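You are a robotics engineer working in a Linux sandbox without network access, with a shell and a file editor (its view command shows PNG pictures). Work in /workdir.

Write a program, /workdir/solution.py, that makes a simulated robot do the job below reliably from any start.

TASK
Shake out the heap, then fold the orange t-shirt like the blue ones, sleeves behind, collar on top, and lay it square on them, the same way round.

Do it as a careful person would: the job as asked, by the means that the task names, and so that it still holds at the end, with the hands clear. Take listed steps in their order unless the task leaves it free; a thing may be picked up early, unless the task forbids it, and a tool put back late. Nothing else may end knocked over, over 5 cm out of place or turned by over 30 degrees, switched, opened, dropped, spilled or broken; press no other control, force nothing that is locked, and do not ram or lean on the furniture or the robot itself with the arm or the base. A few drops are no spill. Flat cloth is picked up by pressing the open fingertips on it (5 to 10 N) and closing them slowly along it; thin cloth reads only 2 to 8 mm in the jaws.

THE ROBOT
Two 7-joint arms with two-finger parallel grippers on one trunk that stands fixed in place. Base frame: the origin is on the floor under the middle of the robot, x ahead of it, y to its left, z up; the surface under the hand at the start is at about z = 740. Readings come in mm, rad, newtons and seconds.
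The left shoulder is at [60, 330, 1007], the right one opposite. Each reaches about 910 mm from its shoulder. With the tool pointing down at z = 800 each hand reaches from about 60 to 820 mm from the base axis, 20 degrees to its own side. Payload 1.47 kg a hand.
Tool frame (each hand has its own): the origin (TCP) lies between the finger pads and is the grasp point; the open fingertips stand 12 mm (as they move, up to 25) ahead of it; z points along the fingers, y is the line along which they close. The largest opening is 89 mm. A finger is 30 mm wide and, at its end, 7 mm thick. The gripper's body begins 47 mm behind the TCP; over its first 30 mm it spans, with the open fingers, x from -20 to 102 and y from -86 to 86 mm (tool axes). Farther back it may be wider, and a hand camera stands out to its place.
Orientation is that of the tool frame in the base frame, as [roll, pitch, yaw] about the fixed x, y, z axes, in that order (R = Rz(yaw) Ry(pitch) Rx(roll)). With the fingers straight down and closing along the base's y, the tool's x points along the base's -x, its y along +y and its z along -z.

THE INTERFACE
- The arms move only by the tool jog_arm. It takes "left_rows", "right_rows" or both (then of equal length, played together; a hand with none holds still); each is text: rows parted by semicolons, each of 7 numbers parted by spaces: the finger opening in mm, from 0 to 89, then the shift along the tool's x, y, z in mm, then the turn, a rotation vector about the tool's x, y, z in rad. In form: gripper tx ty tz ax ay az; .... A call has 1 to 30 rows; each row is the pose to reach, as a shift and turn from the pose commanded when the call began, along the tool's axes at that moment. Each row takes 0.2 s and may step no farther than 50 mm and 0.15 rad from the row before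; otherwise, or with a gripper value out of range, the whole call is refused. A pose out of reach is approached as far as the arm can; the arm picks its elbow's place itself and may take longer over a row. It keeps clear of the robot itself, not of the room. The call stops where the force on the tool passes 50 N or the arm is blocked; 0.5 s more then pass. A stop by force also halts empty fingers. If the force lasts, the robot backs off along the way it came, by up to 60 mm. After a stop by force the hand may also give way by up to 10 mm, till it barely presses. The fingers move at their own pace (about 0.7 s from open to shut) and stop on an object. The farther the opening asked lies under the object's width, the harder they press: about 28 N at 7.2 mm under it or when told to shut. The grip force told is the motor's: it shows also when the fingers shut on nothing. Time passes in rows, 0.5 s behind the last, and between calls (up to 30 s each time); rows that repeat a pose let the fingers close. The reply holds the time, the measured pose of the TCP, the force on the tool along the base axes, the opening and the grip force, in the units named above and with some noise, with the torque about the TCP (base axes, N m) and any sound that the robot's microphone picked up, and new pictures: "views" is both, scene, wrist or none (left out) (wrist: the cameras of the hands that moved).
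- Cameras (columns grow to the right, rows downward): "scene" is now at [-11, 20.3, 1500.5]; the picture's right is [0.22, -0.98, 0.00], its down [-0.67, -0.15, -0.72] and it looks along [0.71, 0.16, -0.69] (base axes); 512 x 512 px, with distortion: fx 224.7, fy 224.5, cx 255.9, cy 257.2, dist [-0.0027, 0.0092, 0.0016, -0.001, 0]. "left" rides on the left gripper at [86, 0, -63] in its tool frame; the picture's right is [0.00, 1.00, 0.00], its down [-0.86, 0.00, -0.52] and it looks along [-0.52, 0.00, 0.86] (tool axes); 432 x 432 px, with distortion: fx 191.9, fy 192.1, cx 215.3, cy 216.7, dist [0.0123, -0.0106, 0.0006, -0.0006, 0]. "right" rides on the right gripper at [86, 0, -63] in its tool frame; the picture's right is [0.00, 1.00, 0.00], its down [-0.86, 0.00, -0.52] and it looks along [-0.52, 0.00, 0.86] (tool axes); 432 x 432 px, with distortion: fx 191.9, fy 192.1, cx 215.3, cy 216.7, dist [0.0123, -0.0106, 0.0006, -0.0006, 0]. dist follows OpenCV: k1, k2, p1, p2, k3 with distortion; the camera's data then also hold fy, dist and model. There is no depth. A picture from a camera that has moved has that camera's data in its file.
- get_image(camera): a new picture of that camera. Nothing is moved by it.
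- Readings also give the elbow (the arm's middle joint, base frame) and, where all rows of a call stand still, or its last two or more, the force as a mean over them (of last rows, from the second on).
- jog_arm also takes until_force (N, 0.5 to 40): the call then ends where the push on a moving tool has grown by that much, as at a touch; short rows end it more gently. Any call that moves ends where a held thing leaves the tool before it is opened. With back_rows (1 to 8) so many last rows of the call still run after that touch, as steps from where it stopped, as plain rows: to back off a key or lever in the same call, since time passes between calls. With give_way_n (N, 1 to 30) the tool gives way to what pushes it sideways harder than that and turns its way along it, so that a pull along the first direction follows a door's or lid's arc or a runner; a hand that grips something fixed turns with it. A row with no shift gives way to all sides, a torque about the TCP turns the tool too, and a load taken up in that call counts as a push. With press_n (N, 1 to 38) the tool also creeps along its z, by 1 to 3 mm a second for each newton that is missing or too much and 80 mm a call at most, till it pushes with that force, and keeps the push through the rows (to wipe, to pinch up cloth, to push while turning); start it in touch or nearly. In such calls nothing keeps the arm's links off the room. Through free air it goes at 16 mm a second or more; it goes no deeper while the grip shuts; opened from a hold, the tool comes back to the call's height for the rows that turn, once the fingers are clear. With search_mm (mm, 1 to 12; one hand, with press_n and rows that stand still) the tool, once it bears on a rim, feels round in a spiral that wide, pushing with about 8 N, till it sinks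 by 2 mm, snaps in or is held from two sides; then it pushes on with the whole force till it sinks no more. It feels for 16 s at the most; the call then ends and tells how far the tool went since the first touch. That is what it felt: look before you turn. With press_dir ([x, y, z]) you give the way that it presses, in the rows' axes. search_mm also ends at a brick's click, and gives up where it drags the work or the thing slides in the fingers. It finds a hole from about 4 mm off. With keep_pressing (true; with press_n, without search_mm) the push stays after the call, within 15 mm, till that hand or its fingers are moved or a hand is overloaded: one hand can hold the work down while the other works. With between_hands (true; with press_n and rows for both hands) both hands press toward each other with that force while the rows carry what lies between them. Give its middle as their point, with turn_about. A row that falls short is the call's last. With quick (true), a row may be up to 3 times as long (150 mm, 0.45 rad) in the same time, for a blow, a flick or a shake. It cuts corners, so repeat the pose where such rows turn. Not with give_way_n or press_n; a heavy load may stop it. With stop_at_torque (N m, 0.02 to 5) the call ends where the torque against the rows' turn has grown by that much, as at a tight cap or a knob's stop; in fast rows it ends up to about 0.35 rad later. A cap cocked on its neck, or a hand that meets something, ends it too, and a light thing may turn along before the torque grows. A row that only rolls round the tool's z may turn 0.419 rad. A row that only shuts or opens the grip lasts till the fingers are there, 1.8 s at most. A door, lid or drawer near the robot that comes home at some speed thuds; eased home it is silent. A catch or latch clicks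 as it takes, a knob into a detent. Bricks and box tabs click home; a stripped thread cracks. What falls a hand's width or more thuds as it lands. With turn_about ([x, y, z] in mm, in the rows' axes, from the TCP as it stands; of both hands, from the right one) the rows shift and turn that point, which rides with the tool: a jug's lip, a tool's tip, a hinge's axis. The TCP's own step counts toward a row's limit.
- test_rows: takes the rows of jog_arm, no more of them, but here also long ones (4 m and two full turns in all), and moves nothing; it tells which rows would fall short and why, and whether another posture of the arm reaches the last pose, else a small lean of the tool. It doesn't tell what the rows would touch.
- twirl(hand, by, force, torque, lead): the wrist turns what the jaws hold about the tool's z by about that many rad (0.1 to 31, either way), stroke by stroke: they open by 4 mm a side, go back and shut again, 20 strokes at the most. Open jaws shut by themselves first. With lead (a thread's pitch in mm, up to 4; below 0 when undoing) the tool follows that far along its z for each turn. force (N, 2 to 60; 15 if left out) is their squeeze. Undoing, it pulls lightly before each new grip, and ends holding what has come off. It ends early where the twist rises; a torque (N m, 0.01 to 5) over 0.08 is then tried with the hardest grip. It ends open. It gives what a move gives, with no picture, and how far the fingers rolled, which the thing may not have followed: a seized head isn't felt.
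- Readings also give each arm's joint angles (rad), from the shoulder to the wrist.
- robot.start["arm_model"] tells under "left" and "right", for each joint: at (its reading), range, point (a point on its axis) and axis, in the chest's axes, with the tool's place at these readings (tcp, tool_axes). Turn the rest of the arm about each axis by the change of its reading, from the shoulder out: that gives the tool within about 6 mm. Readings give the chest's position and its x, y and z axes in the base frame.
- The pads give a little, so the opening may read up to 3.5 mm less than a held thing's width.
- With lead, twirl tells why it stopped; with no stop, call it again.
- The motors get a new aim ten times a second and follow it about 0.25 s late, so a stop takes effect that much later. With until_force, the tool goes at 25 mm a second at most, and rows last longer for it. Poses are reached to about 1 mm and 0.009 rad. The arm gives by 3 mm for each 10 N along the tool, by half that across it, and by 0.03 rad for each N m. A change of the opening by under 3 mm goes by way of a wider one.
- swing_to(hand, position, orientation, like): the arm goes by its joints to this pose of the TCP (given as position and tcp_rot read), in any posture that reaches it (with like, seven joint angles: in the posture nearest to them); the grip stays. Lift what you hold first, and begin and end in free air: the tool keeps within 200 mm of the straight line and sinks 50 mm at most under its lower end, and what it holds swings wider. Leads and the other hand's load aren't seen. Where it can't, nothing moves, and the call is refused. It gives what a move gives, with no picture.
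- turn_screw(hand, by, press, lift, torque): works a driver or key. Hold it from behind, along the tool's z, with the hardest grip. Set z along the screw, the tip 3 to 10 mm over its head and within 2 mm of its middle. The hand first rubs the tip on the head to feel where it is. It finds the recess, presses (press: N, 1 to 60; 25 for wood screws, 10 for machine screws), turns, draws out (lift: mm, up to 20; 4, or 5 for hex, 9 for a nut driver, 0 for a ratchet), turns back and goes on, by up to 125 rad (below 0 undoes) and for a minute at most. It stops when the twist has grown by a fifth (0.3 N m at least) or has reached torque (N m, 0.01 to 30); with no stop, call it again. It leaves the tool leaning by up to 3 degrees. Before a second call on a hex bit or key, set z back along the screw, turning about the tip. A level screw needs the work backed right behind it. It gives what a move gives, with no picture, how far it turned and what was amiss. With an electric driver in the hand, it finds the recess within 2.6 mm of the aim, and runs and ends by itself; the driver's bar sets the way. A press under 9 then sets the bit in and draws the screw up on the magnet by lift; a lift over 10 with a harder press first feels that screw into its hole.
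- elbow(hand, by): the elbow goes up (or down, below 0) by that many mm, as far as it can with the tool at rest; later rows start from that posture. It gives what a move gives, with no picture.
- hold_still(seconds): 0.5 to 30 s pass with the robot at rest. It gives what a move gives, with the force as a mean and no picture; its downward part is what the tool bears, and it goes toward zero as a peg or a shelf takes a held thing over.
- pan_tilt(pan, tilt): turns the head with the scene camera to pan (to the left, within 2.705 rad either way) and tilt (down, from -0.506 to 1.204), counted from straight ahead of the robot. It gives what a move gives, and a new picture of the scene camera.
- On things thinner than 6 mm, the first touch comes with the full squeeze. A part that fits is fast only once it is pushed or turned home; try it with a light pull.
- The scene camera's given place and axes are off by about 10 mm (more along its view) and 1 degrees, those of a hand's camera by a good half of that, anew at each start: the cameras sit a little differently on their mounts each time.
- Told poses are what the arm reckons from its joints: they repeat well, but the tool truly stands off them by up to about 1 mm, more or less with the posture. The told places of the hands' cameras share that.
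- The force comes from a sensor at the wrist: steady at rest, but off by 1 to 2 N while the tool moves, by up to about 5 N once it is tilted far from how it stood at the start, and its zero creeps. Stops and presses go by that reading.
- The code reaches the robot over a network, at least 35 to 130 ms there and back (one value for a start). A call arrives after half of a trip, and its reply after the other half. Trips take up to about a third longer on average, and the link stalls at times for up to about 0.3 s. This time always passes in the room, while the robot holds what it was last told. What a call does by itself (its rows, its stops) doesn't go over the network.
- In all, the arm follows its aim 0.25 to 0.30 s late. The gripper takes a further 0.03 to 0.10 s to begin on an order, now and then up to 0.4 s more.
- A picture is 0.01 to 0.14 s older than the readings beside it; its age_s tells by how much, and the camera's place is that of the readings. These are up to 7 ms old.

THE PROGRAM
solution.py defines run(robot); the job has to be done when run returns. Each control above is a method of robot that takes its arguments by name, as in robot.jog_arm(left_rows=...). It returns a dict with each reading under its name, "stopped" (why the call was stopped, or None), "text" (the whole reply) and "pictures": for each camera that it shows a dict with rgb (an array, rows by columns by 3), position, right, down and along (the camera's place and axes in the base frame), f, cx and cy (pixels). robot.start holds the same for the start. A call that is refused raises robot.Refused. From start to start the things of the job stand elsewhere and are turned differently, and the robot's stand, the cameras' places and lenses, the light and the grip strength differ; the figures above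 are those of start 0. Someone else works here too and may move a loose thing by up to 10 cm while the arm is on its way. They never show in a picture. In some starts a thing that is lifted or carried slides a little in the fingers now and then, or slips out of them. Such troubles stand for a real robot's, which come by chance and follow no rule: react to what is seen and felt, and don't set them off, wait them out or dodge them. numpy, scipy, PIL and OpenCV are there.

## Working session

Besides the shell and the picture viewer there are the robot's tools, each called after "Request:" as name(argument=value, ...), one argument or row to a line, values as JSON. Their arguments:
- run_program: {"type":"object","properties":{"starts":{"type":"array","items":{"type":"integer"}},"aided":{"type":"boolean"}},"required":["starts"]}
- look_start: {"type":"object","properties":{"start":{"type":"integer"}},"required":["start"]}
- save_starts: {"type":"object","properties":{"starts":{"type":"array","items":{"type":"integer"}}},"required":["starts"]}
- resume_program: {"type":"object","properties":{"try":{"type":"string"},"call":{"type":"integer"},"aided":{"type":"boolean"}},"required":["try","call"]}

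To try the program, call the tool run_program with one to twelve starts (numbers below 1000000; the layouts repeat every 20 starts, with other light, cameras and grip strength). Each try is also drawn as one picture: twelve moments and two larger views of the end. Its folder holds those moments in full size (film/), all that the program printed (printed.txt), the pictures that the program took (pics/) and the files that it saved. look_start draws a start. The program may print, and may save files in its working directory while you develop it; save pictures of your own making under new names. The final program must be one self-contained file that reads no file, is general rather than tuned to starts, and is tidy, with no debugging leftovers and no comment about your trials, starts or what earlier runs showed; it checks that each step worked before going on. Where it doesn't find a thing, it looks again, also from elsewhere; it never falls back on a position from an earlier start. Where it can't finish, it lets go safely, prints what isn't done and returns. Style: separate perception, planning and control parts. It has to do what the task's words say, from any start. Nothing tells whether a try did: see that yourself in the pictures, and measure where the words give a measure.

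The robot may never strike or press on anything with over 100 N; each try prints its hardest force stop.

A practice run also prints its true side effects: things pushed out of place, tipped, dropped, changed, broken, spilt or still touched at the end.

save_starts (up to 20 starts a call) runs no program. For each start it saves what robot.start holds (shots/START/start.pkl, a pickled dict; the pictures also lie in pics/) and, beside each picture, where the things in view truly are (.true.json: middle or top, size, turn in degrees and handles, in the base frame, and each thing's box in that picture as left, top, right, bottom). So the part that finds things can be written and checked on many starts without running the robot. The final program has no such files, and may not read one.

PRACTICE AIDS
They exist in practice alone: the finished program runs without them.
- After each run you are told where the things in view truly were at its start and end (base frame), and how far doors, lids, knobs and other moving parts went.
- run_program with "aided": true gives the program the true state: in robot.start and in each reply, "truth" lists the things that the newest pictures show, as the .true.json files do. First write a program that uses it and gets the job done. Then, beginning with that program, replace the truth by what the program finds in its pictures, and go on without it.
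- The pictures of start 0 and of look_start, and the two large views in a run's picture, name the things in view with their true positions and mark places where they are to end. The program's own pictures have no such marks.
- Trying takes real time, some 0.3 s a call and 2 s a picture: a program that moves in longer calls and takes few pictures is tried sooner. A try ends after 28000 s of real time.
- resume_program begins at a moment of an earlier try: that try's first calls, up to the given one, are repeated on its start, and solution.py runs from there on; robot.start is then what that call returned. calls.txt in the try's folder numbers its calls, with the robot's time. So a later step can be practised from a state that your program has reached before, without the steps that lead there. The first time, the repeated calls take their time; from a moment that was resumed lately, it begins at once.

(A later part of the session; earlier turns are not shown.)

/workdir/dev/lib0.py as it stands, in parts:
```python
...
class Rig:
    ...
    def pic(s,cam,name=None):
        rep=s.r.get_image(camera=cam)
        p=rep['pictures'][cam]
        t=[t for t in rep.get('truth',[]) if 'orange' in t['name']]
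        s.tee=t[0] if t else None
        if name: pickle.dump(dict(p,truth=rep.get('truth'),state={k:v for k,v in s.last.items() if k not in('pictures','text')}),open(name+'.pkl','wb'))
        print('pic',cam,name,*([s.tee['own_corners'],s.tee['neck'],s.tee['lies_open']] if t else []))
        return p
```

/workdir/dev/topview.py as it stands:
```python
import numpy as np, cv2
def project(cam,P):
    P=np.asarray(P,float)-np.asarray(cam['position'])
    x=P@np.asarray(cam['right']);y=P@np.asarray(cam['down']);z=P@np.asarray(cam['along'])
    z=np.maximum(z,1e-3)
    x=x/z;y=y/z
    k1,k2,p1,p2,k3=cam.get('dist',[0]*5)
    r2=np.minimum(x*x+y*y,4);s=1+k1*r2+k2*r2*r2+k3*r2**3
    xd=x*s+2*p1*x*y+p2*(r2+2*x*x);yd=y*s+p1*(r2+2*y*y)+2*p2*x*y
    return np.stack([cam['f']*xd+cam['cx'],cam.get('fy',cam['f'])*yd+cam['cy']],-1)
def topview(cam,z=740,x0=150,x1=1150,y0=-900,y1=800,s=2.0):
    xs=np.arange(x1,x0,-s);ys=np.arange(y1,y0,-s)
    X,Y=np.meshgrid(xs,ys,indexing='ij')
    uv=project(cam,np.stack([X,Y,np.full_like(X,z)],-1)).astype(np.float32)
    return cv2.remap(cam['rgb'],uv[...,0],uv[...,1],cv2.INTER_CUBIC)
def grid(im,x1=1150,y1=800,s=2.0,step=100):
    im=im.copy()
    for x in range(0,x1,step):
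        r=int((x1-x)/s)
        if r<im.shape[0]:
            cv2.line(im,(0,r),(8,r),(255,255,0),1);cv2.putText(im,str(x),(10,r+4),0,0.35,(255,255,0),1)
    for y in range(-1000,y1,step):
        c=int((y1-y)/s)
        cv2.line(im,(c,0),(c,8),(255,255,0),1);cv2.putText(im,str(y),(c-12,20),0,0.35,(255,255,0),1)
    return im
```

Request:
run_program(
  starts=[0,1,3,8,2,12,9,5],
  aided=true,
)

```text
start 0: the program ran to its end; ended at 56 s after 31 calls; force stops 0; side effects: tee is still touched; picture: runs/004_start0/film.png
truly, at the start (base frame, mm): orange club t-shirt middle [505.0, 71.0, 777.0], its own corners (two of the hem, then the upper outer ends) [[517.0, 3.0, 742.0], [487.0, 48.0, 742.0], [495.0, 181.0, 741.0], [568.0, 57.0, 745.0]], the middle of its top edge [512.0, 107.0, 797.0], 16% lying open; folded club t-shirt middle [642.0, -403.0, 771.0], turned -92.0 degrees; folded club t-shirt middle [648.0, -403.0, 750.0], turned -93.0 degrees
truly, at the end (base frame, mm): orange club t-shirt middle [601.0, 123.0, 765.0], its own corners (two of the hem, then the upper outer ends) [[646.0, -147.0, 793.0], [495.0, -30.0, 752.0], [519.0, 328.0, 742.0], [441.0, 107.0, 743.0]], the middle of its top edge [610.0, 327.0, 747.0], 43% lying open; folded club t-shirt middle [642.0, -403.0, 771.0], turned -92.0 degrees; folded club t-shirt middle [648.0, -403.0, 750.0], turned -93.0 degrees
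, 769] w6.2 F[-0.6, 0.1, 7.0]
pic right pinch0 [[502.0, 84.0, 741.0], [465.0, 167.0, 769.0], [506.0, 331.0, 1047.0], [450.0, 104.0, 741.0]] [418.0, 327.0, 824.0] 0.19
[ 220.1s sim 34.5] lift l:[428, 362, 1098] w39.8 F[-0.3, 0.0, 0.0] r:[498, -62, 1396] w5.9 F[0.6, 0.3, -1.1]
[ 234.5s sim 36.6] shake l:[428, 362, 1099] w39.8 F[-0.5, 0.2, 0.1] r:[495, -64, 1393] w5.9 F[-0.1, 0.2, -0.8]
pic scene hang1 [[517.0, -56.0, 1366.0], [504.0, -6.0, 1147.0], [586.0, -100.0, 875.0], [575.0, -82.0, 1011.0]] [440.0, -2.0, 910.0] 0.1
len 553.5077582611395 [np.float64(30.40000000000009), np.float64(249.4000000000001), np.float64(521.4000000000001), np.float64(385.4000000000001)]
[ 263.9s sim 40.0] lay l:[428, 362, 1098] w39.8 F[-0.8, -0.1, 0.1] r:[498, -332, 1030] w5.9 F[0.1, 0.2, -0.5]
[ 275.9s sim 41.7] look l:[499, 32, 920] w39.8 F[0.0, -0.2, 0.1] r:[497, -332, 1031] w5.9 F[0.2, 0.4, -0.6]
pic scene lay1 [[504.0, -334.0, 994.0], [607.0, -291.0, 779.0], [548.0, -62.0, 741.0], [487.0, -224.0, 741.0]] [409.0, 7.0, 747.0] 0.26
pic left layw1 [[504.0, -333.0, 994.0], [608.0, -292.0, 778.0], [548.0, -62.0, 741.0], [487.0, -224.0, 741.0]] [409.0, 7.0, 747.0] 0.26
tip [472.42642494  45.65640035 744.        ] [-0.01907052 -0.99981814]
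[ 290.9s sim 43.6] over l:[471, 24, 772] w39.8 F[-0.5, 0.3, 2.3] r:[498, -332, 1030] w5.9 F[0.0, 0.1, -0.5]
[ 326.3s sim 47.2] close l:[472, 24, 771] w3.9 F[-0.5, -1.1, 6.7] r:[498, -332, 1030] w5.9 F[-0.2, -0.1, -0.6]
pic left pinch1 [[504.0, -333.0, 993.0], [607.0, -293.0, 778.0], [548.0, -62.0, 741.0], [487.0, -224.0, 741.0]] [407.0, 10.0, 746.0] 0.24
[ 353.2s sim 50.2] both l:[518, 242, 1176] w3.9 F[0.0, -2.8, -0.8] r:[517, -243, 1177] w5.9 F[0.5, 2.3, -0.4]
pic scene two0 [[523.0, -243.0, 1140.0], [558.0, -126.0, 937.0], [532.0, 237.0, 980.0], [499.0, 17.0, 913.0]] [499.0, 227.0, 1089.0] 0.19
[ 367.2s sim 52.1] stretch l:[518, 255, 1177] w3.9 F[-0.2, -5.0, -0.4] r:[518, -252, 1177] w6.2 F[0.1, 5.3, -0.3] stopped in row 5 (left hand): the force on the tool changed by as much as was asked; the commanded pose now lies on the row's line, as far along as the tool got
SHORT
pic scene two1 [[524.0, -253.0, 1140.0], [550.0, -115.0, 950.0], [534.0, 235.0, 981.0], [499.0, 14.0, 932.0]] [501.0, 229.0, 1093.0] 0.19
[ 398.5s sim 55.9] lay2 l:[640, 345, 830] w3.9 F[-0.1, -2.8, 0.7] r:[640, -146, 830] w5.9 F[0.3, 2.6, -0.4]
pic scene two2 [[646.0, -147.0, 793.0], [495.0, -30.0, 752.0], [519.0, 328.0, 742.0], [441.0, 107.0, 743.0]] [610.0, 327.0, 747.0] 0.43

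start 1: the program ran to its end; ended at 61 s after 31 calls; force stops 0; side effects: tee is still touched; picture: runs/004_start1/film.png
truly, at the start (base frame, mm): orange club t-shirt middle [504.0, 93.0, 775.0], its own corners (two of the hem, then the upper outer ends) [[423.0, 98.0, 742.0], [499.0, 116.0, 741.0], [521.0, -5.0, 741.0], [443.0, 166.0, 744.0]], the middle of its top edge [595.0, 40.0, 741.0], 17% lying open; folded club t-shirt middle [623.0, -328.0, 771.0], turned -70.0 degrees; folded club t-shirt middle [630.0, -321.0, 750.0], turned -72.0 degrees
truly, at the end (base frame, mm): orange club t-shirt middle [579.0, 121.0, 768.0], its own corners (two of the hem, then the upper outer ends) [[596.0, 42.0, 755.0], [666.0, -57.0, 801.0], [442.0, 33.0, 741.0], [660.0, 324.0, 808.0]], the middle of its top edge [477.0, 230.0, 744.0], 51% lying open; folded club t-shirt middle [623.0, -328.0, 771.0], turned -70.0 degrees; folded club t-shirt middle [630.0, -321.0, 750.0], turned -72.0 degrees
01, 31, 768] w3.6 F[-0.9, 1.4, 7.1]
pic right pinch0 [[483.0, 88.0, 793.0], [591.0, 19.0, 754.0], [535.0, 63.0, 742.0], [401.0, 221.0, 746.0]] [450.0, 127.0, 742.0] 0.26
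[ 253.8s sim 35.5] lift l:[429, 360, 1099] w40.0 F[0.1, 0.2, -0.2] r:[499, -61, 1396] w3.6 F[1.0, -0.3, -0.9]
[ 268.5s sim 37.7] shake l:[429, 360, 1100] w40.0 F[0.2, 0.2, 0.0] r:[497, -64, 1393] w3.6 F[0.4, -0.4, -1.0]
pic scene hang1 [[495.0, -5.0, 1196.0], [538.0, -38.0, 1312.0], [564.0, -95.0, 1002.0], [565.0, -5.0, 979.0]] [494.0, -147.0, 995.0] 0.12
len 432.0931006362664 [np.float64(199.9000000000001), np.float64(83.90000000000009), np.float64(393.9000000000001), np.float64(416.9000000000001)]
[ 305.8s sim 42.5] lay l:[429, 360, 1100] w40.0 F[0.0, 0.1, -0.2] r:[499, -332, 910] w3.6 F[-0.1, 0.2, -0.1]
[ 325.4s sim 45.0] look l:[499, 30, 920] w40.0 F[0.1, 0.0, 0.2] r:[499, -332, 910] w3.6 F[-0.1, 0.2, 0.0]
pic scene lay1 [[504.0, -203.0, 775.0], [534.0, -272.0, 847.0], [567.0, -48.0, 741.0], [571.0, 22.0, 765.0]] [497.0, -109.0, 742.0] 0.27
pic left layw1 [[504.0, -203.0, 775.0], [534.0, -272.0, 847.0], [567.0, -48.0, 741.0], [571.0, 22.0, 765.0]] [497.0, -109.0, 742.0] 0.27
tip [554.6279451   23.57651869 744.        ] [-0.20524269 -0.97871111]
[ 344.2s sim 47.0] over l:[550, 1, 773] w40.0 F[-0.6, 0.4, 3.7] r:[500, -332, 910] w3.6 F[0.2, 0.2, -0.2]
[ 384.9s sim 50.5] close l:[550, -1, 773] w4.4 F[0.6, -1.7, 6.3] r:[499, -332, 910] w3.6 F[-0.1, 0.2, -0.2]
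pic left pinch1 [[503.0, -195.0, 782.0], [534.0, -268.0, 852.0], [568.0, -42.0, 741.0], [570.0, 10.0, 751.0]] [498.0, -107.0, 741.0] 0.27
[ 416.3s sim 54.2] both l:[518, 183, 1177] w4.4 F[0.3, -0.1, -0.5] r:[518, -184, 1177] w3.6 F[-0.3, 0.3, -0.1]
pic scene two0 [[505.0, -28.0, 1082.0], [542.0, -119.0, 1143.0], [583.0, -37.0, 826.0], [538.0, 194.0, 1155.0]] [495.0, 151.0, 952.0] 0.23
[ 434.8s sim 57.0] stretch l:[518, 221, 1177] w4.4 F[0.4, -3.3, -0.4] r:[518, -224, 1177] w3.6 F[-0.3, 3.4, 0.0] stopped in row 10 (right hand): the force on the tool changed by as much as was asked; the commanded pose now lies on the row's line, as far along as the tool got
SHORT
pic scene two1 [[499.0, -61.0, 1097.0], [541.0, -160.0, 1153.0], [552.0, -60.0, 830.0], [538.0, 232.0, 1155.0]] [492.0, 133.0, 970.0] 0.23
[ 461.2s sim 60.9] lay2 l:[640, 314, 830] w4.4 F[0.4, -1.6, -0.1] r:[641, -112, 831] w3.6 F[-0.1, 2.1, -0.3]
pic scene two2 [[596.0, 42.0, 756.0], [666.0, -57.0, 801.0], [442.0, 33.0, 741.0], [660.0, 324.0, 809.0]] [477.0, 230.0, 744.0] 0.51

start 3: the program ran to its end; ended at 55 s after 31 calls; force stops 0; side effects: tee is still touched; picture: runs/004_start3/film.png
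truly, at the start (base frame, mm): orange club t-shirt middle [485.0, 95.0, 777.0], its own corners (two of the hem, then the upper outer ends) [[473.0, 163.0, 742.0], [503.0, 119.0, 742.0], [495.0, -14.0, 741.0], [422.0, 109.0, 745.0]], the middle of its top edge [478.0, 59.0, 797.0], 16% lying open; folded club t-shirt middle [610.0, -345.0, 771.0], turned -62.0 degrees; folded club t-shirt middle [615.0, -340.0, 750.0], turned -63.0 degrees
truly, at the end (base frame, mm): orange club t-shirt middle [563.0, 119.0, 768.0], its own corners (two of the hem, then the upper outer ends) [[354.0, 284.0, 752.0], [367.0, -26.0, 742.0], [634.0, -125.0, 801.0], [665.0, 331.0, 779.0]], the middle of its top edge [578.0, 132.0, 762.0], 64% lying open; folded club t-shirt middle [610.0, -345.0, 771.0], turned -62.0 degrees; folded club t-shirt middle [615.0, -340.0, 750.0], turned -63.0 degrees
8, -1, 768] w5.1 F[0.5, 1.2, 6.8]
pic right pinch0 [[473.0, 163.0, 742.0], [503.0, 119.0, 742.0], [501.0, -2.0, 741.0], [422.0, 109.0, 746.0]] [476.0, 50.0, 781.0] 0.16
[ 145.2s sim 33.3] lift l:[430, 360, 1099] w40.2 F[0.4, -0.2, 0.0] r:[499, -63, 1395] w4.7 F[0.7, 0.0, -1.5]
[ 159.8s sim 35.4] shake l:[430, 361, 1099] w40.2 F[0.4, 0.0, 0.1] r:[497, -66, 1392] w4.7 F[0.7, -0.6, -1.7]
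pic scene hang1 [[454.0, -61.0, 870.0], [481.0, -11.0, 1042.0], [506.0, -57.0, 1364.0], [583.0, -44.0, 883.0]] [472.0, -3.0, 1125.0] 0.09
len 524.4466988809436 [np.float64(525.4000000000001), np.float64(353.4000000000001), np.float64(31.40000000000009), np.float64(512.4000000000001)]
[ 191.9s sim 39.8] lay l:[430, 361, 1099] w40.2 F[0.3, 0.0, 0.1] r:[500, -333, 1001] w4.7 F[0.3, 0.2, -0.6]
[ 203.3s sim 41.5] look l:[500, 30, 920] w40.2 F[0.8, 0.3, 0.3] r:[499, -332, 1002] w4.7 F[0.2, 0.0, -0.6]
pic scene lay1 [[444.0, -47.0, 743.0], [453.0, -141.0, 751.0], [492.0, -334.0, 973.0], [552.0, -9.0, 741.0]] [447.0, -201.0, 767.0] 0.24
pic left layw1 [[444.0, -47.0, 743.0], [454.0, -141.0, 751.0], [492.0, -334.0, 973.0], [552.0, -9.0, 741.0]] [447.0, -201.0, 767.0] 0.24
tip [524.59391647  14.45487196 744.        ] [ 0.03414669 -0.99941683]
[ 220.8s sim 43.5] over l:[525, -8, 773] w40.2 F[0.2, 0.8, 3.8] r:[499, -332, 1002] w4.7 F[0.0, 0.2, -0.2]
[ 253.4s sim 46.6] close l:[526, -10, 774] w5.5 F[-0.1, -0.5, 6.9] r:[499, -332, 1002] w4.7 F[0.1, 0.4, -0.4]
pic left pinch1 [[444.0, -47.0, 742.0], [455.0, -136.0, 751.0], [492.0, -333.0, 973.0], [556.0, -8.0, 746.0]] [448.0, -185.0, 775.0] 0.24
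[ 282.0s sim 49.6] both l:[519, 228, 1177] w5.5 F[0.3, -3.9, -0.5] r:[519, -226, 1178] w4.7 F[0.1, 4.0, -0.4]
pic scene two0 [[492.0, 193.0, 844.0], [516.0, -117.0, 826.0], [512.0, -227.0, 1149.0], [543.0, 233.0, 1127.0]] [456.0, 34.0, 1119.0] 0.23
[ 296.7s sim 51.2] stretch l:[518, 234, 1178] w5.5 F[0.2, -5.6, -0.7] r:[518, -231, 1178] w4.7 F[0.0, 5.5, -0.5] stopped in row 4 (right hand): the force on the tool changed by as much as was asked; the commanded pose now lies on the row's line, as far along as the tool got
SHORT
pic scene two1 [[505.0, 191.0, 844.0], [510.0, -118.0, 830.0], [512.0, -232.0, 1150.0], [542.0, 238.0, 1127.0]] [451.0, 33.0, 1144.0] 0.23
[ 331.0s sim 55.1] lay2 l:[641, 324, 830] w5.1 F[0.4, -2.3, 0.7] r:[641, -123, 830] w4.7 F[-0.1, 2.2, 0.6]
pic scene two2 [[354.0, 284.0, 752.0], [367.0, -26.0, 742.0], [634.0, -125.0, 801.0], [665.0, 331.0, 779.0]] [578.0, 132.0, 762.0] 0.64

start 8: the program ran to its end; ended at 60 s after 31 calls; force stops 0; side effects: tee is still touched; picture: runs/004_start8/film.png
truly, at the start (base frame, mm): orange club t-shirt middle [486.0, 73.0, 775.0], its own corners (two of the hem, then the upper outer ends) [[567.0, 69.0, 742.0], [491.0, 50.0, 741.0], [469.0, 171.0, 741.0], [547.0, 0.0, 744.0]], the middle of its top edge [395.0, 126.0, 741.0], 17% lying open; folded club t-shirt middle [496.0, -298.0, 771.0], turned -104.0 degrees; folded club t-shirt middle [503.0, -303.0, 750.0], turned -105.0 degrees
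truly, at the end (base frame, mm): orange club t-shirt middle [522.0, 620.0, 770.0], its own corners (two of the hem, then the upper outer ends) [[412.0, 620.0, 741.0], [363.0, 654.0, 746.0], [406.0, 548.0, 749.0], [504.0, 629.0, 745.0]], the middle of its top edge [514.0, 586.0, 742.0], 24% lying open; folded club t-shirt middle [496.0, -298.0, 771.0], turned -104.0 degrees; folded club t-shirt middle [503.0, -303.0, 750.0], turned -105.0 degrees
73] w40.0 F[0.9, 0.6, 1.7]
[ 258.3s sim 31.2] close l:[498, 330, 859] w3.2 F[0.5, -0.7, -0.4] r:[511, 129, 770] w0.8 F[-1.0, 1.3, 7.0]
pic right pinch0 [[432.0, 229.0, 744.0], [447.0, 255.0, 776.0], [348.0, 123.0, 747.0], [465.0, 225.0, 744.0]] [517.0, 106.0, 742.0] 0.24
[ 276.8s sim 35.0] lift l:[428, 361, 1099] w39.7 F[0.0, 0.0, 0.0] r:[499, -61, 1397] w0.3 F[-0.1, 0.1, 0.1]
[ 279.0s sim 37.8] shake l:[428, 360, 1099] w39.7 F[0.4, -0.2, 0.0] r:[498, -64, 1395] w0.3 F[0.1, 0.7, -0.3]
pic scene hang1 [[432.0, 230.0, 744.0], [442.0, 262.0, 768.0], [348.0, 122.0, 747.0], [465.0, 225.0, 744.0]] [516.0, 104.0, 742.0] 0.27
len 991.42359325782 [np.float64(653.0), np.float64(629.0), np.float64(650.0), np.float64(653.0)]
[ 283.5s sim 40.6] lay l:[428, 361, 1099] w39.7 F[0.3, -0.1, -0.1] r:[499, -26, 1690] w0.3 F[-0.4, 0.0, 0.2] right hand out of reach, approached as far as the arm can: row 9 (row 9: the arm is stretched; short by 30.0 mm and 0.0 rad)
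SHORT
[ 285.3s sim 42.4] look l:[498, 30, 919] w39.7 F[0.1, -0.2, -0.5] r:[499, -26, 1690] w0.3 F[-0.5, -0.1, 0.5]
pic scene lay1 [[432.0, 230.0, 744.0], [442.0, 262.0, 768.0], [348.0, 122.0, 747.0], [465.0, 225.0, 744.0]] [516.0, 104.0, 742.0] 0.27
pic left layw1 [[432.0, 230.0, 744.0], [442.0, 262.0, 768.0], [348.0, 122.0, 747.0], [465.0, 225.0, 744.0]] [516.0, 104.0, 742.0] 0.27
tip [513.8346172  297.90075888 744.        ] [ 0.62326142 -0.78201355]
[ 293.6s sim 44.8] over l:[526, 282, 772] w39.7 F[0.1, 0.4, 3.3] r:[499, -26, 1690] w0.3 F[-0.2, 0.4, 0.2]
[ 325.8s sim 48.0] close l:[527, 281, 771] w4.3 F[0.8, -1.7, 6.1] r:[499, -26, 1690] w0.3 F[-0.4, 0.2, 0.2]
pic left pinch1 [[433.0, 233.0, 745.0], [445.0, 263.0, 768.0], [348.0, 122.0, 748.0], [466.0, 227.0, 744.0]] [531.0, 119.0, 746.0] 0.28
[ 367.3s sim 52.1] both l:[518, 461, 1178] w4.1 F[0.4, 0.2, -1.1] r:[520, -460, 1180] w0.3 F[0.7, -0.3, -0.3]
pic scene two0 [[478.0, 433.0, 901.0], [440.0, 489.0, 900.0], [432.0, 401.0, 947.0], [516.0, 463.0, 980.0]] [534.0, 424.0, 991.0] 0.13
[ 394.9s sim 55.6] stretch l:[519, 532, 1178] w4.3 F[0.2, -0.1, -0.7] r:[520, -530, 1179] w0.3 F[0.2, 0.4, -0.5]
pic scene two1 [[482.0, 502.0, 901.0], [441.0, 559.0, 900.0], [431.0, 475.0, 947.0], [516.0, 534.0, 980.0]] [534.0, 495.0, 991.0] 0.12
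[ 429.8s sim 60.0] lay2 l:[639, 621, 828] w4.3 F[0.1, 0.0, -0.2] r:[640, -421, 831] w0.3 F[0.3, -0.1, -0.2]
pic scene two2 [[412.0, 620.0, 741.0], [363.0, 654.0, 746.0], [406.0, 548.0, 749.0], [504.0, 629.0, 745.0]] [514.0, 586.0, 742.0] 0.24

start 2: the program ran to its end; ended at 54 s after 31 calls; force stops 0; side effects: tee is still touched; picture: runs/004_start2/film.png
truly, at the start (base frame, mm): orange club t-shirt middle [505.0, 71.0, 777.0], its own corners (two of the hem, then the upper outer ends) [[517.0, 3.0, 742.0], [487.0, 48.0, 742.0], [495.0, 181.0, 741.0], [568.0, 57.0, 745.0]], the middle of its top edge [512.0, 107.0, 797.0], 16% lying open; folded club t-shirt middle [542.0, -481.0, 771.0], turned -73.0 degrees; folded club t-shirt middle [549.0, -471.0, 750.0], turned -75.0 degrees
truly, at the end (base frame, mm): orange club t-shirt middle [590.0, 126.0, 766.0], its own corners (two of the hem, then the upper outer ends) [[651.0, -133.0, 801.0], [504.0, 19.0, 742.0], [606.0, 304.0, 741.0], [411.0, 80.0, 743.0]], the middle of its top edge [566.0, 309.0, 755.0], 43% lying open; folded club t-shirt middle [549.0, -471.0, 750.0], turned -75.0 degrees; folded club t-shirt middle [542.0, -481.0, 771.0], turned -73.0 degrees
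:[497, 30, 770] w6.0 F[-0.4, 1.1, 7.4]
pic right pinch0 [[507.0, 29.0, 744.0], [444.0, 124.0, 772.0], [517.0, 329.0, 961.0], [447.0, 47.0, 741.0]] [431.0, 195.0, 788.0] 0.24
[ 205.5s sim 29.6] lift l:[429, 362, 1098] w40.4 F[0.1, 0.0, -0.1] r:[499, -62, 1395] w5.2 F[-0.4, 0.0, -0.8]
[ 229.5s sim 32.6] shake l:[430, 362, 1099] w40.4 F[0.2, 0.1, 0.1] r:[498, -64, 1393] w5.2 F[-0.7, 0.0, -1.1]
pic scene hang1 [[520.0, -59.0, 1376.0], [631.0, -25.0, 1116.0], [555.0, -75.0, 864.0], [503.0, -99.0, 1033.0]] [467.0, 3.0, 1026.0] 0.12
len 467.4929575167067 [np.float64(19.40000000000009), np.float64(279.4000000000001), np.float64(531.4000000000001), np.float64(362.4000000000001)]
[ 269.6s sim 37.1] lay l:[430, 362, 1099] w40.4 F[0.3, 0.0, 0.5] r:[498, -332, 945] w4.8 F[-0.1, -0.1, -0.3]
[ 280.4s sim 38.7] look l:[499, 32, 919] w40.4 F[0.5, 0.7, 0.6] r:[499, -332, 945] w4.8 F[-0.3, 0.0, -0.3]
pic scene lay1 [[509.0, -336.0, 916.0], [599.0, -193.0, 742.0], [551.0, -55.0, 745.0], [455.0, -147.0, 741.0]] [416.0, -27.0, 776.0] 0.3
pic left layw1 [[509.0, -336.0, 916.0], [599.0, -193.0, 742.0], [551.0, -55.0, 745.0], [455.0, -147.0, 741.0]] [416.0, -27.0, 776.0] 0.3
tip [454.85294545  49.11069676 744.        ] [ 0.08536039 -0.99635014]
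[ 295.6s sim 40.6] over l:[455, 29, 770] w40.4 F[0.0, 0.0, 0.4] r:[498, -332, 945] w4.8 F[0.3, 0.4, -0.5]
[ 330.4s sim 44.2] close l:[457, 27, 767] w4.0 F[-0.8, -0.5, 6.7] r:[498, -332, 945] w4.8 F[0.0, 0.1, -0.1]
pic left pinch1 [[509.0, -335.0, 916.0], [599.0, -193.0, 742.0], [551.0, -54.0, 746.0], [455.0, -147.0, 741.0]] [417.0, -28.0, 774.0] 0.29
[ 357.6s sim 47.1] both l:[519, 200, 1177] w4.0 F[0.2, -0.1, -0.7] r:[519, -200, 1178] w4.8 F[0.2, 0.7, -0.1]
pic scene two0 [[529.0, -204.0, 1149.0], [578.0, -80.0, 888.0], [556.0, 190.0, 1034.0], [482.0, 0.0, 890.0]] [471.0, 187.0, 1088.0] 0.25
[ 381.7s sim 49.8] stretch l:[519, 238, 1178] w4.0 F[0.0, -3.3, -0.4] r:[518, -238, 1178] w5.2 F[0.2, 3.5, 0.0] stopped in row 10 (right hand): the force on the tool changed by as much as was asked; the commanded pose now lies on the row's line, as far along as the tool got
SHORT
pic scene two1 [[529.0, -241.0, 1149.0], [584.0, -74.0, 936.0], [566.0, 196.0, 1039.0], [481.0, -18.0, 941.0]] [483.0, 208.0, 1090.0] 0.25
[ 414.7s sim 53.6] lay2 l:[641, 328, 831] w4.0 F[0.0, -0.8, 0.6] r:[641, -129, 832] w5.2 F[0.1, 1.4, 0.5]
pic scene two2 [[652.0, -133.0, 801.0], [504.0, 19.0, 742.0], [606.0, 304.0, 741.0], [411.0, 80.0, 743.0]] [565.0, 308.0, 757.0] 0.43

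start 12: the program ran to its end; ended at 49 s after 31 calls; force stops 0; side effects: tee is still touched; picture: runs/004_start12/film.png
truly, at the start (base frame, mm): orange club t-shirt middle [504.0, 93.0, 775.0], its own corners (two of the hem, then the upper outer ends) [[423.0, 98.0, 742.0], [499.0, 116.0, 741.0], [521.0, -5.0, 741.0], [443.0, 166.0, 744.0]], the middle of its top edge [595.0, 40.0, 741.0], 17% lying open; folded club t-shirt middle [468.0, -341.0, 771.0], turned -84.0 degrees; folded club t-shirt middle [478.0, -334.0, 750.0], turned -85.0 degrees
truly, at the end (base frame, mm): orange club t-shirt middle [554.0, 97.0, 766.0], its own corners (two of the hem, then the upper outer ends) [[393.0, 250.0, 742.0], [375.0, -83.0, 743.0], [643.0, -131.0, 803.0], [636.0, 331.0, 803.0]], the middle of its top edge [574.0, 113.0, 747.0], 59% lying open; folded club t-shirt middle [468.0, -341.0, 771.0], turned -84.0 degrees; folded club t-shirt middle [478.0, -334.0, 750.0], turned -85.0 degrees
, 60, 767] w4.7 F[-0.9, 1.1, 6.8]
pic right pinch0 [[499.0, 260.0, 753.0], [448.0, 90.0, 742.0], [574.0, 59.0, 742.0], [401.0, 239.0, 750.0]] [542.0, 156.0, 750.0] 0.27
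[ 230.3s sim 27.6] lift l:[429, 361, 1099] w40.3 F[-0.2, -0.2, -0.3] r:[500, -62, 1393] w4.7 F[-0.3, 0.4, -1.0]
SHORT
[ 246.6s sim 29.7] shake l:[428, 360, 1099] w40.3 F[-0.1, 0.2, -0.2] r:[500, -62, 1396] w4.7 F[-0.6, 0.2, -0.5]
pic scene hang1 [[562.0, -65.0, 857.0], [587.0, -37.0, 1039.0], [515.0, -55.0, 1374.0], [511.0, -45.0, 892.0]] [456.0, -81.0, 1132.0] 0.09
len 521.796713302158 [np.float64(536.3), np.float64(354.29999999999995), np.float64(19.299999999999955), np.float64(501.29999999999995)]
[ 282.5s sim 34.0] lay l:[429, 361, 1099] w40.3 F[0.0, -0.1, -0.3] r:[499, -330, 1005] w4.7 F[-0.1, 0.1, -0.4]
[ 295.0s sim 35.8] look l:[498, 30, 919] w40.3 F[0.1, 0.1, 0.0] r:[498, -331, 1004] w4.7 F[-0.4, 0.3, -0.5]
pic scene lay1 [[557.0, -33.0, 742.0], [580.0, -93.0, 752.0], [501.0, -332.0, 978.0], [485.0, 6.0, 753.0]] [424.0, -226.0, 773.0] 0.26
pic left layw1 [[557.0, -33.0, 742.0], [580.0, -93.0, 752.0], [501.0, -332.0, 978.0], [485.0, 6.0, 753.0]] [424.0, -226.0, 772.0] 0.26
tip [484.12487263  13.1752013  744.        ] [-0.00669965 -0.99997756]
[ 313.4s sim 37.6] over l:[483, -9, 772] w40.3 F[0.2, 0.2, 4.2] r:[499, -330, 1004] w4.7 F[-0.4, 0.3, -0.2]
[ 352.3s sim 41.0] close l:[484, -10, 772] w4.7 F[0.2, -0.2, 6.7] r:[498, -330, 1004] w4.7 F[-0.2, 0.4, -0.4]
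pic left pinch1 [[559.0, -28.0, 741.0], [577.0, -88.0, 753.0], [501.0, -332.0, 978.0], [479.0, -8.0, 746.0]] [424.0, -220.0, 774.0] 0.25
[ 380.1s sim 43.9] both l:[519, 227, 1178] w4.7 F[0.2, -1.9, -1.0] r:[519, -224, 1182] w4.7 F[0.1, 2.4, -0.5]
pic scene two0 [[547.0, 257.0, 1088.0], [561.0, 7.0, 891.0], [522.0, -226.0, 1156.0], [514.0, 229.0, 1151.0]] [466.0, 13.0, 1086.0] 0.23
[ 400.0s sim 45.6] stretch l:[518, 238, 1179] w4.7 F[0.0, -5.0, -0.4] r:[518, -236, 1183] w4.7 F[-0.2, 4.9, -0.5] stopped in row 5 (left hand): the force on the tool changed by as much as was asked; the commanded pose now lies on the row's line, as far along as the tool got
SHORT
pic scene two1 [[487.0, 154.0, 817.0], [503.0, -179.0, 831.0], [521.0, -237.0, 1157.0], [514.0, 240.0, 1152.0]] [448.0, 14.0, 1112.0] 0.21
[ 427.2s sim 49.3] lay2 l:[641, 328, 830] w4.7 F[0.2, -2.4, 0.5] r:[640, -129, 831] w4.7 F[-0.2, 2.4, 0.4]
pic scene two2 [[393.0, 250.0, 742.0], [375.0, -83.0, 743.0], [644.0, -131.0, 804.0], [637.0, 331.0, 803.0]] [575.0, 113.0, 747.0] 0.59

start 9: the program ran to its end; ended at 59 s after 31 calls; force stops 0; side effects: tee is still touched; picture: runs/004_start9/film.png
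truly, at the start (base frame, mm): orange club t-shirt middle [486.0, 73.0, 775.0], its own corners (two of the hem, then the upper outer ends) [[567.0, 69.0, 742.0], [491.0, 50.0, 741.0], [469.0, 171.0, 741.0], [547.0, 0.0, 744.0]], the middle of its top edge [395.0, 126.0, 741.0], 17% lying open; folded club t-shirt middle [629.0, -395.0, 771.0], turned -104.0 degrees; folded club t-shirt middle [635.0, -400.0, 750.0], turned -106.0 degrees
truly, at the end (base frame, mm): orange club t-shirt middle [563.0, 121.0, 768.0], its own corners (two of the hem, then the upper outer ends) [[547.0, 184.0, 742.0], [636.0, 339.0, 773.0], [332.0, 231.0, 747.0], [646.0, -138.0, 801.0]], the middle of its top edge [439.0, -27.0, 742.0], 65% lying open; folded club t-shirt middle [629.0, -395.0, 771.0], turned -104.0 degrees; folded club t-shirt middle [635.0, -400.0, 750.0], turned -106.0 degrees
535, 132, 768] w3.2 F[0.3, -0.6, 6.0]
pic right pinch0 [[563.0, 184.0, 747.0], [512.0, 268.0, 775.0], [503.0, 241.0, 741.0], [539.0, 129.0, 741.0]] [453.0, 191.0, 742.0] 0.19
[ 364.3s sim 33.7] lift l:[428, 361, 1099] w40.3 F[-0.2, 0.1, 0.1] r:[496, -62, 1397] w3.2 F[0.2, 0.9, -0.5]
[ 378.3s sim 35.9] shake l:[428, 361, 1099] w40.3 F[-0.2, 0.3, 0.0] r:[494, -64, 1393] w3.2 F[0.2, 0.6, -0.8]
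pic scene hang1 [[458.0, -116.0, 1027.0], [544.0, -66.0, 842.0], [494.0, -60.0, 881.0], [512.0, -58.0, 1371.0]] [427.0, -57.0, 1129.0] 0.11
len 539.9768152372253 [np.float64(369.79999999999995), np.float64(554.8), np.float64(515.8), np.float64(25.799999999999955)]
[ 399.1s sim 39.3] lay l:[428, 361, 1099] w40.3 F[-0.2, 0.1, 0.1] r:[496, -332, 1016] w3.2 F[-0.3, 0.2, -0.6]
SHORT
[ 407.8s sim 40.9] look l:[498, 31, 919] w40.3 F[-0.1, 0.1, 0.0] r:[497, -332, 1016] w3.2 F[-0.2, 0.3, -0.1]
pic scene lay1 [[497.0, -197.0, 742.0], [538.0, -46.0, 742.0], [488.0, -51.0, 741.0], [502.0, -334.0, 987.0]] [469.0, -258.0, 770.0] 0.31
pic left layw1 [[497.0, -197.0, 742.0], [538.0, -46.0, 742.0], [488.0, -51.0, 741.0], [502.0, -334.0, 987.0]] [469.0, -258.0, 770.0] 0.31
tip [540.60823009  17.11169707 744.        ] [ 0.08189495 -0.99664097]
[ 419.4s sim 42.6] over l:[541, -4, 772] w40.3 F[-0.4, -0.5, 0.5] r:[497, -332, 1016] w3.2 F[0.0, 0.0, -0.5]
[ 460.0s sim 50.3] close l:[542, -7, 769] w8.8 F[0.1, -1.8, 7.0] r:[497, -332, 1016] w3.2 F[0.2, 0.8, -0.7]
pic left pinch1 [[498.0, -197.0, 742.0], [541.0, -33.0, 741.0], [488.0, -51.0, 741.0], [502.0, -333.0, 986.0]] [472.0, -257.0, 770.0] 0.3
[ 476.5s sim 53.1] both l:[517, 236, 1176] w5.6 F[-0.4, -3.0, -0.4] r:[521, -233, 1181] w3.2 F[0.3, 3.1, -0.4]
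pic scene two0 [[553.0, 79.0, 976.0], [513.0, 241.0, 1119.0], [459.0, 141.0, 853.0], [526.0, -234.0, 1151.0]] [480.0, -121.0, 946.0] 0.27
[ 486.1s sim 54.8] stretch l:[517, 248, 1175] w5.6 F[0.3, -4.6, -0.6] r:[520, -242, 1181] w3.2 F[-0.1, 5.3, -0.7] stopped in row 5 (left hand): the force on the tool changed by as much as was asked; the commanded pose now lies on the row's line, as far along as the tool got
SHORT
pic scene two1 [[551.0, 78.0, 990.0], [512.0, 250.0, 1118.0], [456.0, 139.0, 865.0], [526.0, -244.0, 1151.0]] [486.0, -119.0, 954.0] 0.27
[ 508.0s sim 58.7] lay2 l:[640, 336, 830] w5.6 F[-0.3, -2.5, -0.1] r:[641, -137, 831] w3.2 F[-0.2, 2.9, -0.6]
pic scene two2 [[547.0, 184.0, 742.0], [636.0, 339.0, 773.0], [332.0, 231.0, 747.0], [646.0, -138.0, 801.0]] [439.0, -27.0, 742.0] 0.65

start 5: the program ran to its end; ended at 60 s after 31 calls; force stops 0; side effects: tee is still touched; picture: runs/004_start5/film.png
truly, at the start (base frame, mm): orange club t-shirt middle [505.0, 71.0, 777.0], its own corners (two of the hem, then the upper outer ends) [[517.0, 3.0, 742.0], [487.0, 48.0, 742.0], [495.0, 181.0, 741.0], [568.0, 57.0, 745.0]], the middle of its top edge [512.0, 107.0, 797.0], 16% lying open; folded club t-shirt middle [654.0, -297.0, 771.0], turned -59.0 degrees; folded club t-shirt middle [659.0, -292.0, 750.0], turned -60.0 degrees
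truly, at the end (base frame, mm): orange club t-shirt middle [581.0, 85.0, 764.0], its own corners (two of the hem, then the upper outer ends) [[638.0, -147.0, 785.0], [563.0, 16.0, 741.0], [646.0, 343.0, 801.0], [402.0, -59.0, 741.0]], the middle of its top edge [447.0, 214.0, 745.0], 56% lying open; folded club t-shirt middle [654.0, -297.0, 771.0], turned -59.0 degrees; folded club t-shirt middle [659.0, -292.0, 750.0], turned -60.0 degrees
:[470, 24, 771] w7.5 F[-0.1, 1.4, 7.7]
pic right pinch0 [[459.0, 22.0, 741.0], [412.0, 132.0, 761.0], [505.0, 329.0, 963.0], [489.0, 76.0, 741.0]] [394.0, 265.0, 753.0] 0.22
[ 223.9s sim 29.9] lift l:[429, 361, 1099] w39.5 F[0.0, 0.2, 0.1] r:[500, -60, 1396] w6.8 F[1.0, -0.5, -0.3]
[ 242.3s sim 32.0] shake l:[429, 361, 1099] w39.5 F[0.0, 0.1, -0.1] r:[498, -61, 1393] w6.8 F[0.8, -0.1, -0.1]
pic scene hang1 [[514.0, -56.0, 1352.0], [567.0, -1.0, 1188.0], [557.0, 13.0, 896.0], [581.0, -34.0, 1061.0]] [481.0, -48.0, 957.0] 0.08
len 442.2625581371767 [np.float64(43.90000000000009), np.float64(207.9000000000001), np.float64(499.9000000000001), np.float64(334.9000000000001)]
[ 282.8s sim 36.7] lay l:[429, 361, 1098] w39.5 F[0.1, 0.3, -0.1] r:[498, -331, 920] w6.5 F[0.3, 0.2, -0.6]
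[ 302.3s sim 39.2] look l:[499, 32, 920] w39.5 F[0.2, 0.2, -0.2] r:[498, -331, 920] w6.5 F[0.1, 0.1, -0.8]
pic scene lay1 [[496.0, -342.0, 876.0], [549.0, -183.0, 745.0], [537.0, 24.0, 741.0], [642.0, -98.0, 751.0]] [480.0, -48.0, 747.0] 0.24
pic left layw1 [[496.0, -342.0, 876.0], [549.0, -183.0, 745.0], [537.0, 24.0, 741.0], [642.0, -98.0, 751.0]] [480.0, -48.0, 747.0] 0.24
tip [540.73542681  27.59740151 744.        ] [-0.23769585 -0.97133963]
[ 323.8s sim 41.3] over l:[535, 8, 772] w39.5 F[0.2, -0.1, 1.7] r:[498, -331, 920] w6.5 F[-0.1, 0.3, -0.3]
[ 405.3s sim 49.0] close l:[536, 7, 770] w3.6 F[-0.4, -0.6, 7.0] r:[498, -331, 920] w6.5 F[0.0, 0.2, -0.7]
pic left pinch1 [[495.0, -342.0, 876.0], [549.0, -182.0, 746.0], [537.0, 17.0, 741.0], [642.0, -98.0, 751.0]] [480.0, -48.0, 747.0] 0.24
[ 436.7s sim 52.5] both l:[519, 186, 1177] w3.6 F[-0.1, 0.1, -0.2] r:[519, -188, 1178] w6.5 F[0.2, 0.5, -0.5]
pic scene two0 [[516.0, -200.0, 1133.0], [565.0, -25.0, 1011.0], [524.0, 195.0, 1148.0], [555.0, -139.0, 826.0]] [529.0, 124.0, 899.0] 0.16
[ 460.6s sim 56.1] stretch l:[518, 242, 1176] w3.9 F[0.2, -3.2, -0.4] r:[518, -245, 1177] w6.8 F[0.2, 4.1, -0.7] stopped in row 14 (right hand): the force on the tool changed by as much as was asked; the commanded pose now lies on the row's line, as far along as the tool got
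SHORT
pic scene two1 [[516.0, -256.0, 1131.0], [565.0, -80.0, 1009.0], [523.0, 251.0, 1147.0], [543.0, -137.0, 845.0]] [522.0, 119.0, 923.0] 0.16
[ 489.4s sim 59.9] lay2 l:[640, 334, 832] w3.9 F[0.5, -1.7, 0.6] r:[641, -135, 832] w6.5 F[0.5, 2.1, 0.1]
pic scene two2 [[638.0, -147.0, 785.0], [563.0, 16.0, 741.0], [646.0, 343.0, 801.0], [402.0, -59.0, 741.0]] [447.0, 214.0, 745.0] 0.56
```

```bash
cd /workdir; cat > dev/tv.py <<'E'
import sys,pickle,cv2,numpy as np
sys.path.insert(0,'/workdir/dev')
from topview import *
# usage: tv.py out cols scale files...
out,cols,s=sys.argv[1],int(sys.argv[2]),float(sys.argv[3])
ims=[]
X0,X1,Y0,Y1=200,900,-300,500
for f in sys.argv[4:]:
    p=pickle.load(open(f,'rb'))
    im=grid(topview(p,744,X0,X1,Y0,Y1,s),X1,Y1,s)
    for t in p.get('truth') or []:
        if 'orange' in t['name']:
            for k,q in enumerate(t['own_corners']+[t['neck']]):
                c=(int((Y1-q[1])/s),int((X1-q[0])/s));cv2.circle(im,c,3,(0,255,255),-1);cv2.putText(im,['h0','h1','c0','c1','n'][k],(c[0]+4,c[1]),0,0.4,(0,255,255),1)
    cv2.putText(im,f.replace('runs/','')[:-4],(40,im.shape[0]-6),0,0.45,(255,255,255),1)
    ims.append(im[...,::-1])
while len(ims)%cols: ims.append(np.zeros_like(ims[0]))
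cv2.imwrite(out,np.vstack([np.hstack(ims[i:i+cols]) for i in range(0,len(ims),cols)]))
E
python3 dev/tv.py pics/m.png 4 2 runs/004_start*/two2.pkl
cat > dev/raw.py <<'E'
import sys,pickle,cv2,numpy as np
# usage: raw.py out cols size crop(x0,y0,x1,y1|-) files
out,cols,size,crop=sys.argv[1],int(sys.argv[2]),int(sys.argv[3]),sys.argv[4]
ims=[]
for f in sys.argv[5:]:
    im=pickle.load(open(f,'rb'))['rgb'][...,::-1]
    if crop!='-':
        a=[int(v) for v in crop.split(',')];im=im[a[1]:a[3],a[0]:a[2]]
    s=size/im.shape[1];im=cv2.resize(im,None,fx=s,fy=s,interpolation=cv2.INTER_CUBIC if s>1 else cv2.INTER_AREA)
    cv2.putText(im,f.replace('runs/','')[:-4],(4,14),0,0.45,(0,255,255),1);ims.append(im)
H=max(i.shape[0] for i in ims);Wd=max(i.shape[1] for i in ims)
ims=[cv2.copyMakeBorder(i,0,H-i.shape[0],0,Wd-i.shape[1],0) for i in ims]
while len(ims)%cols: ims.append(np.zeros_like(ims[0]))
cv2.imwrite(out,np.vstack([np.hstack(ims[i:i+cols]) for i in range(0,len(ims),cols)]))
E
python3 dev/raw.py pics/m2.png 4 400 126,130,386,360 runs/004_start*/two1.pkl
```

```text
(no output)
```

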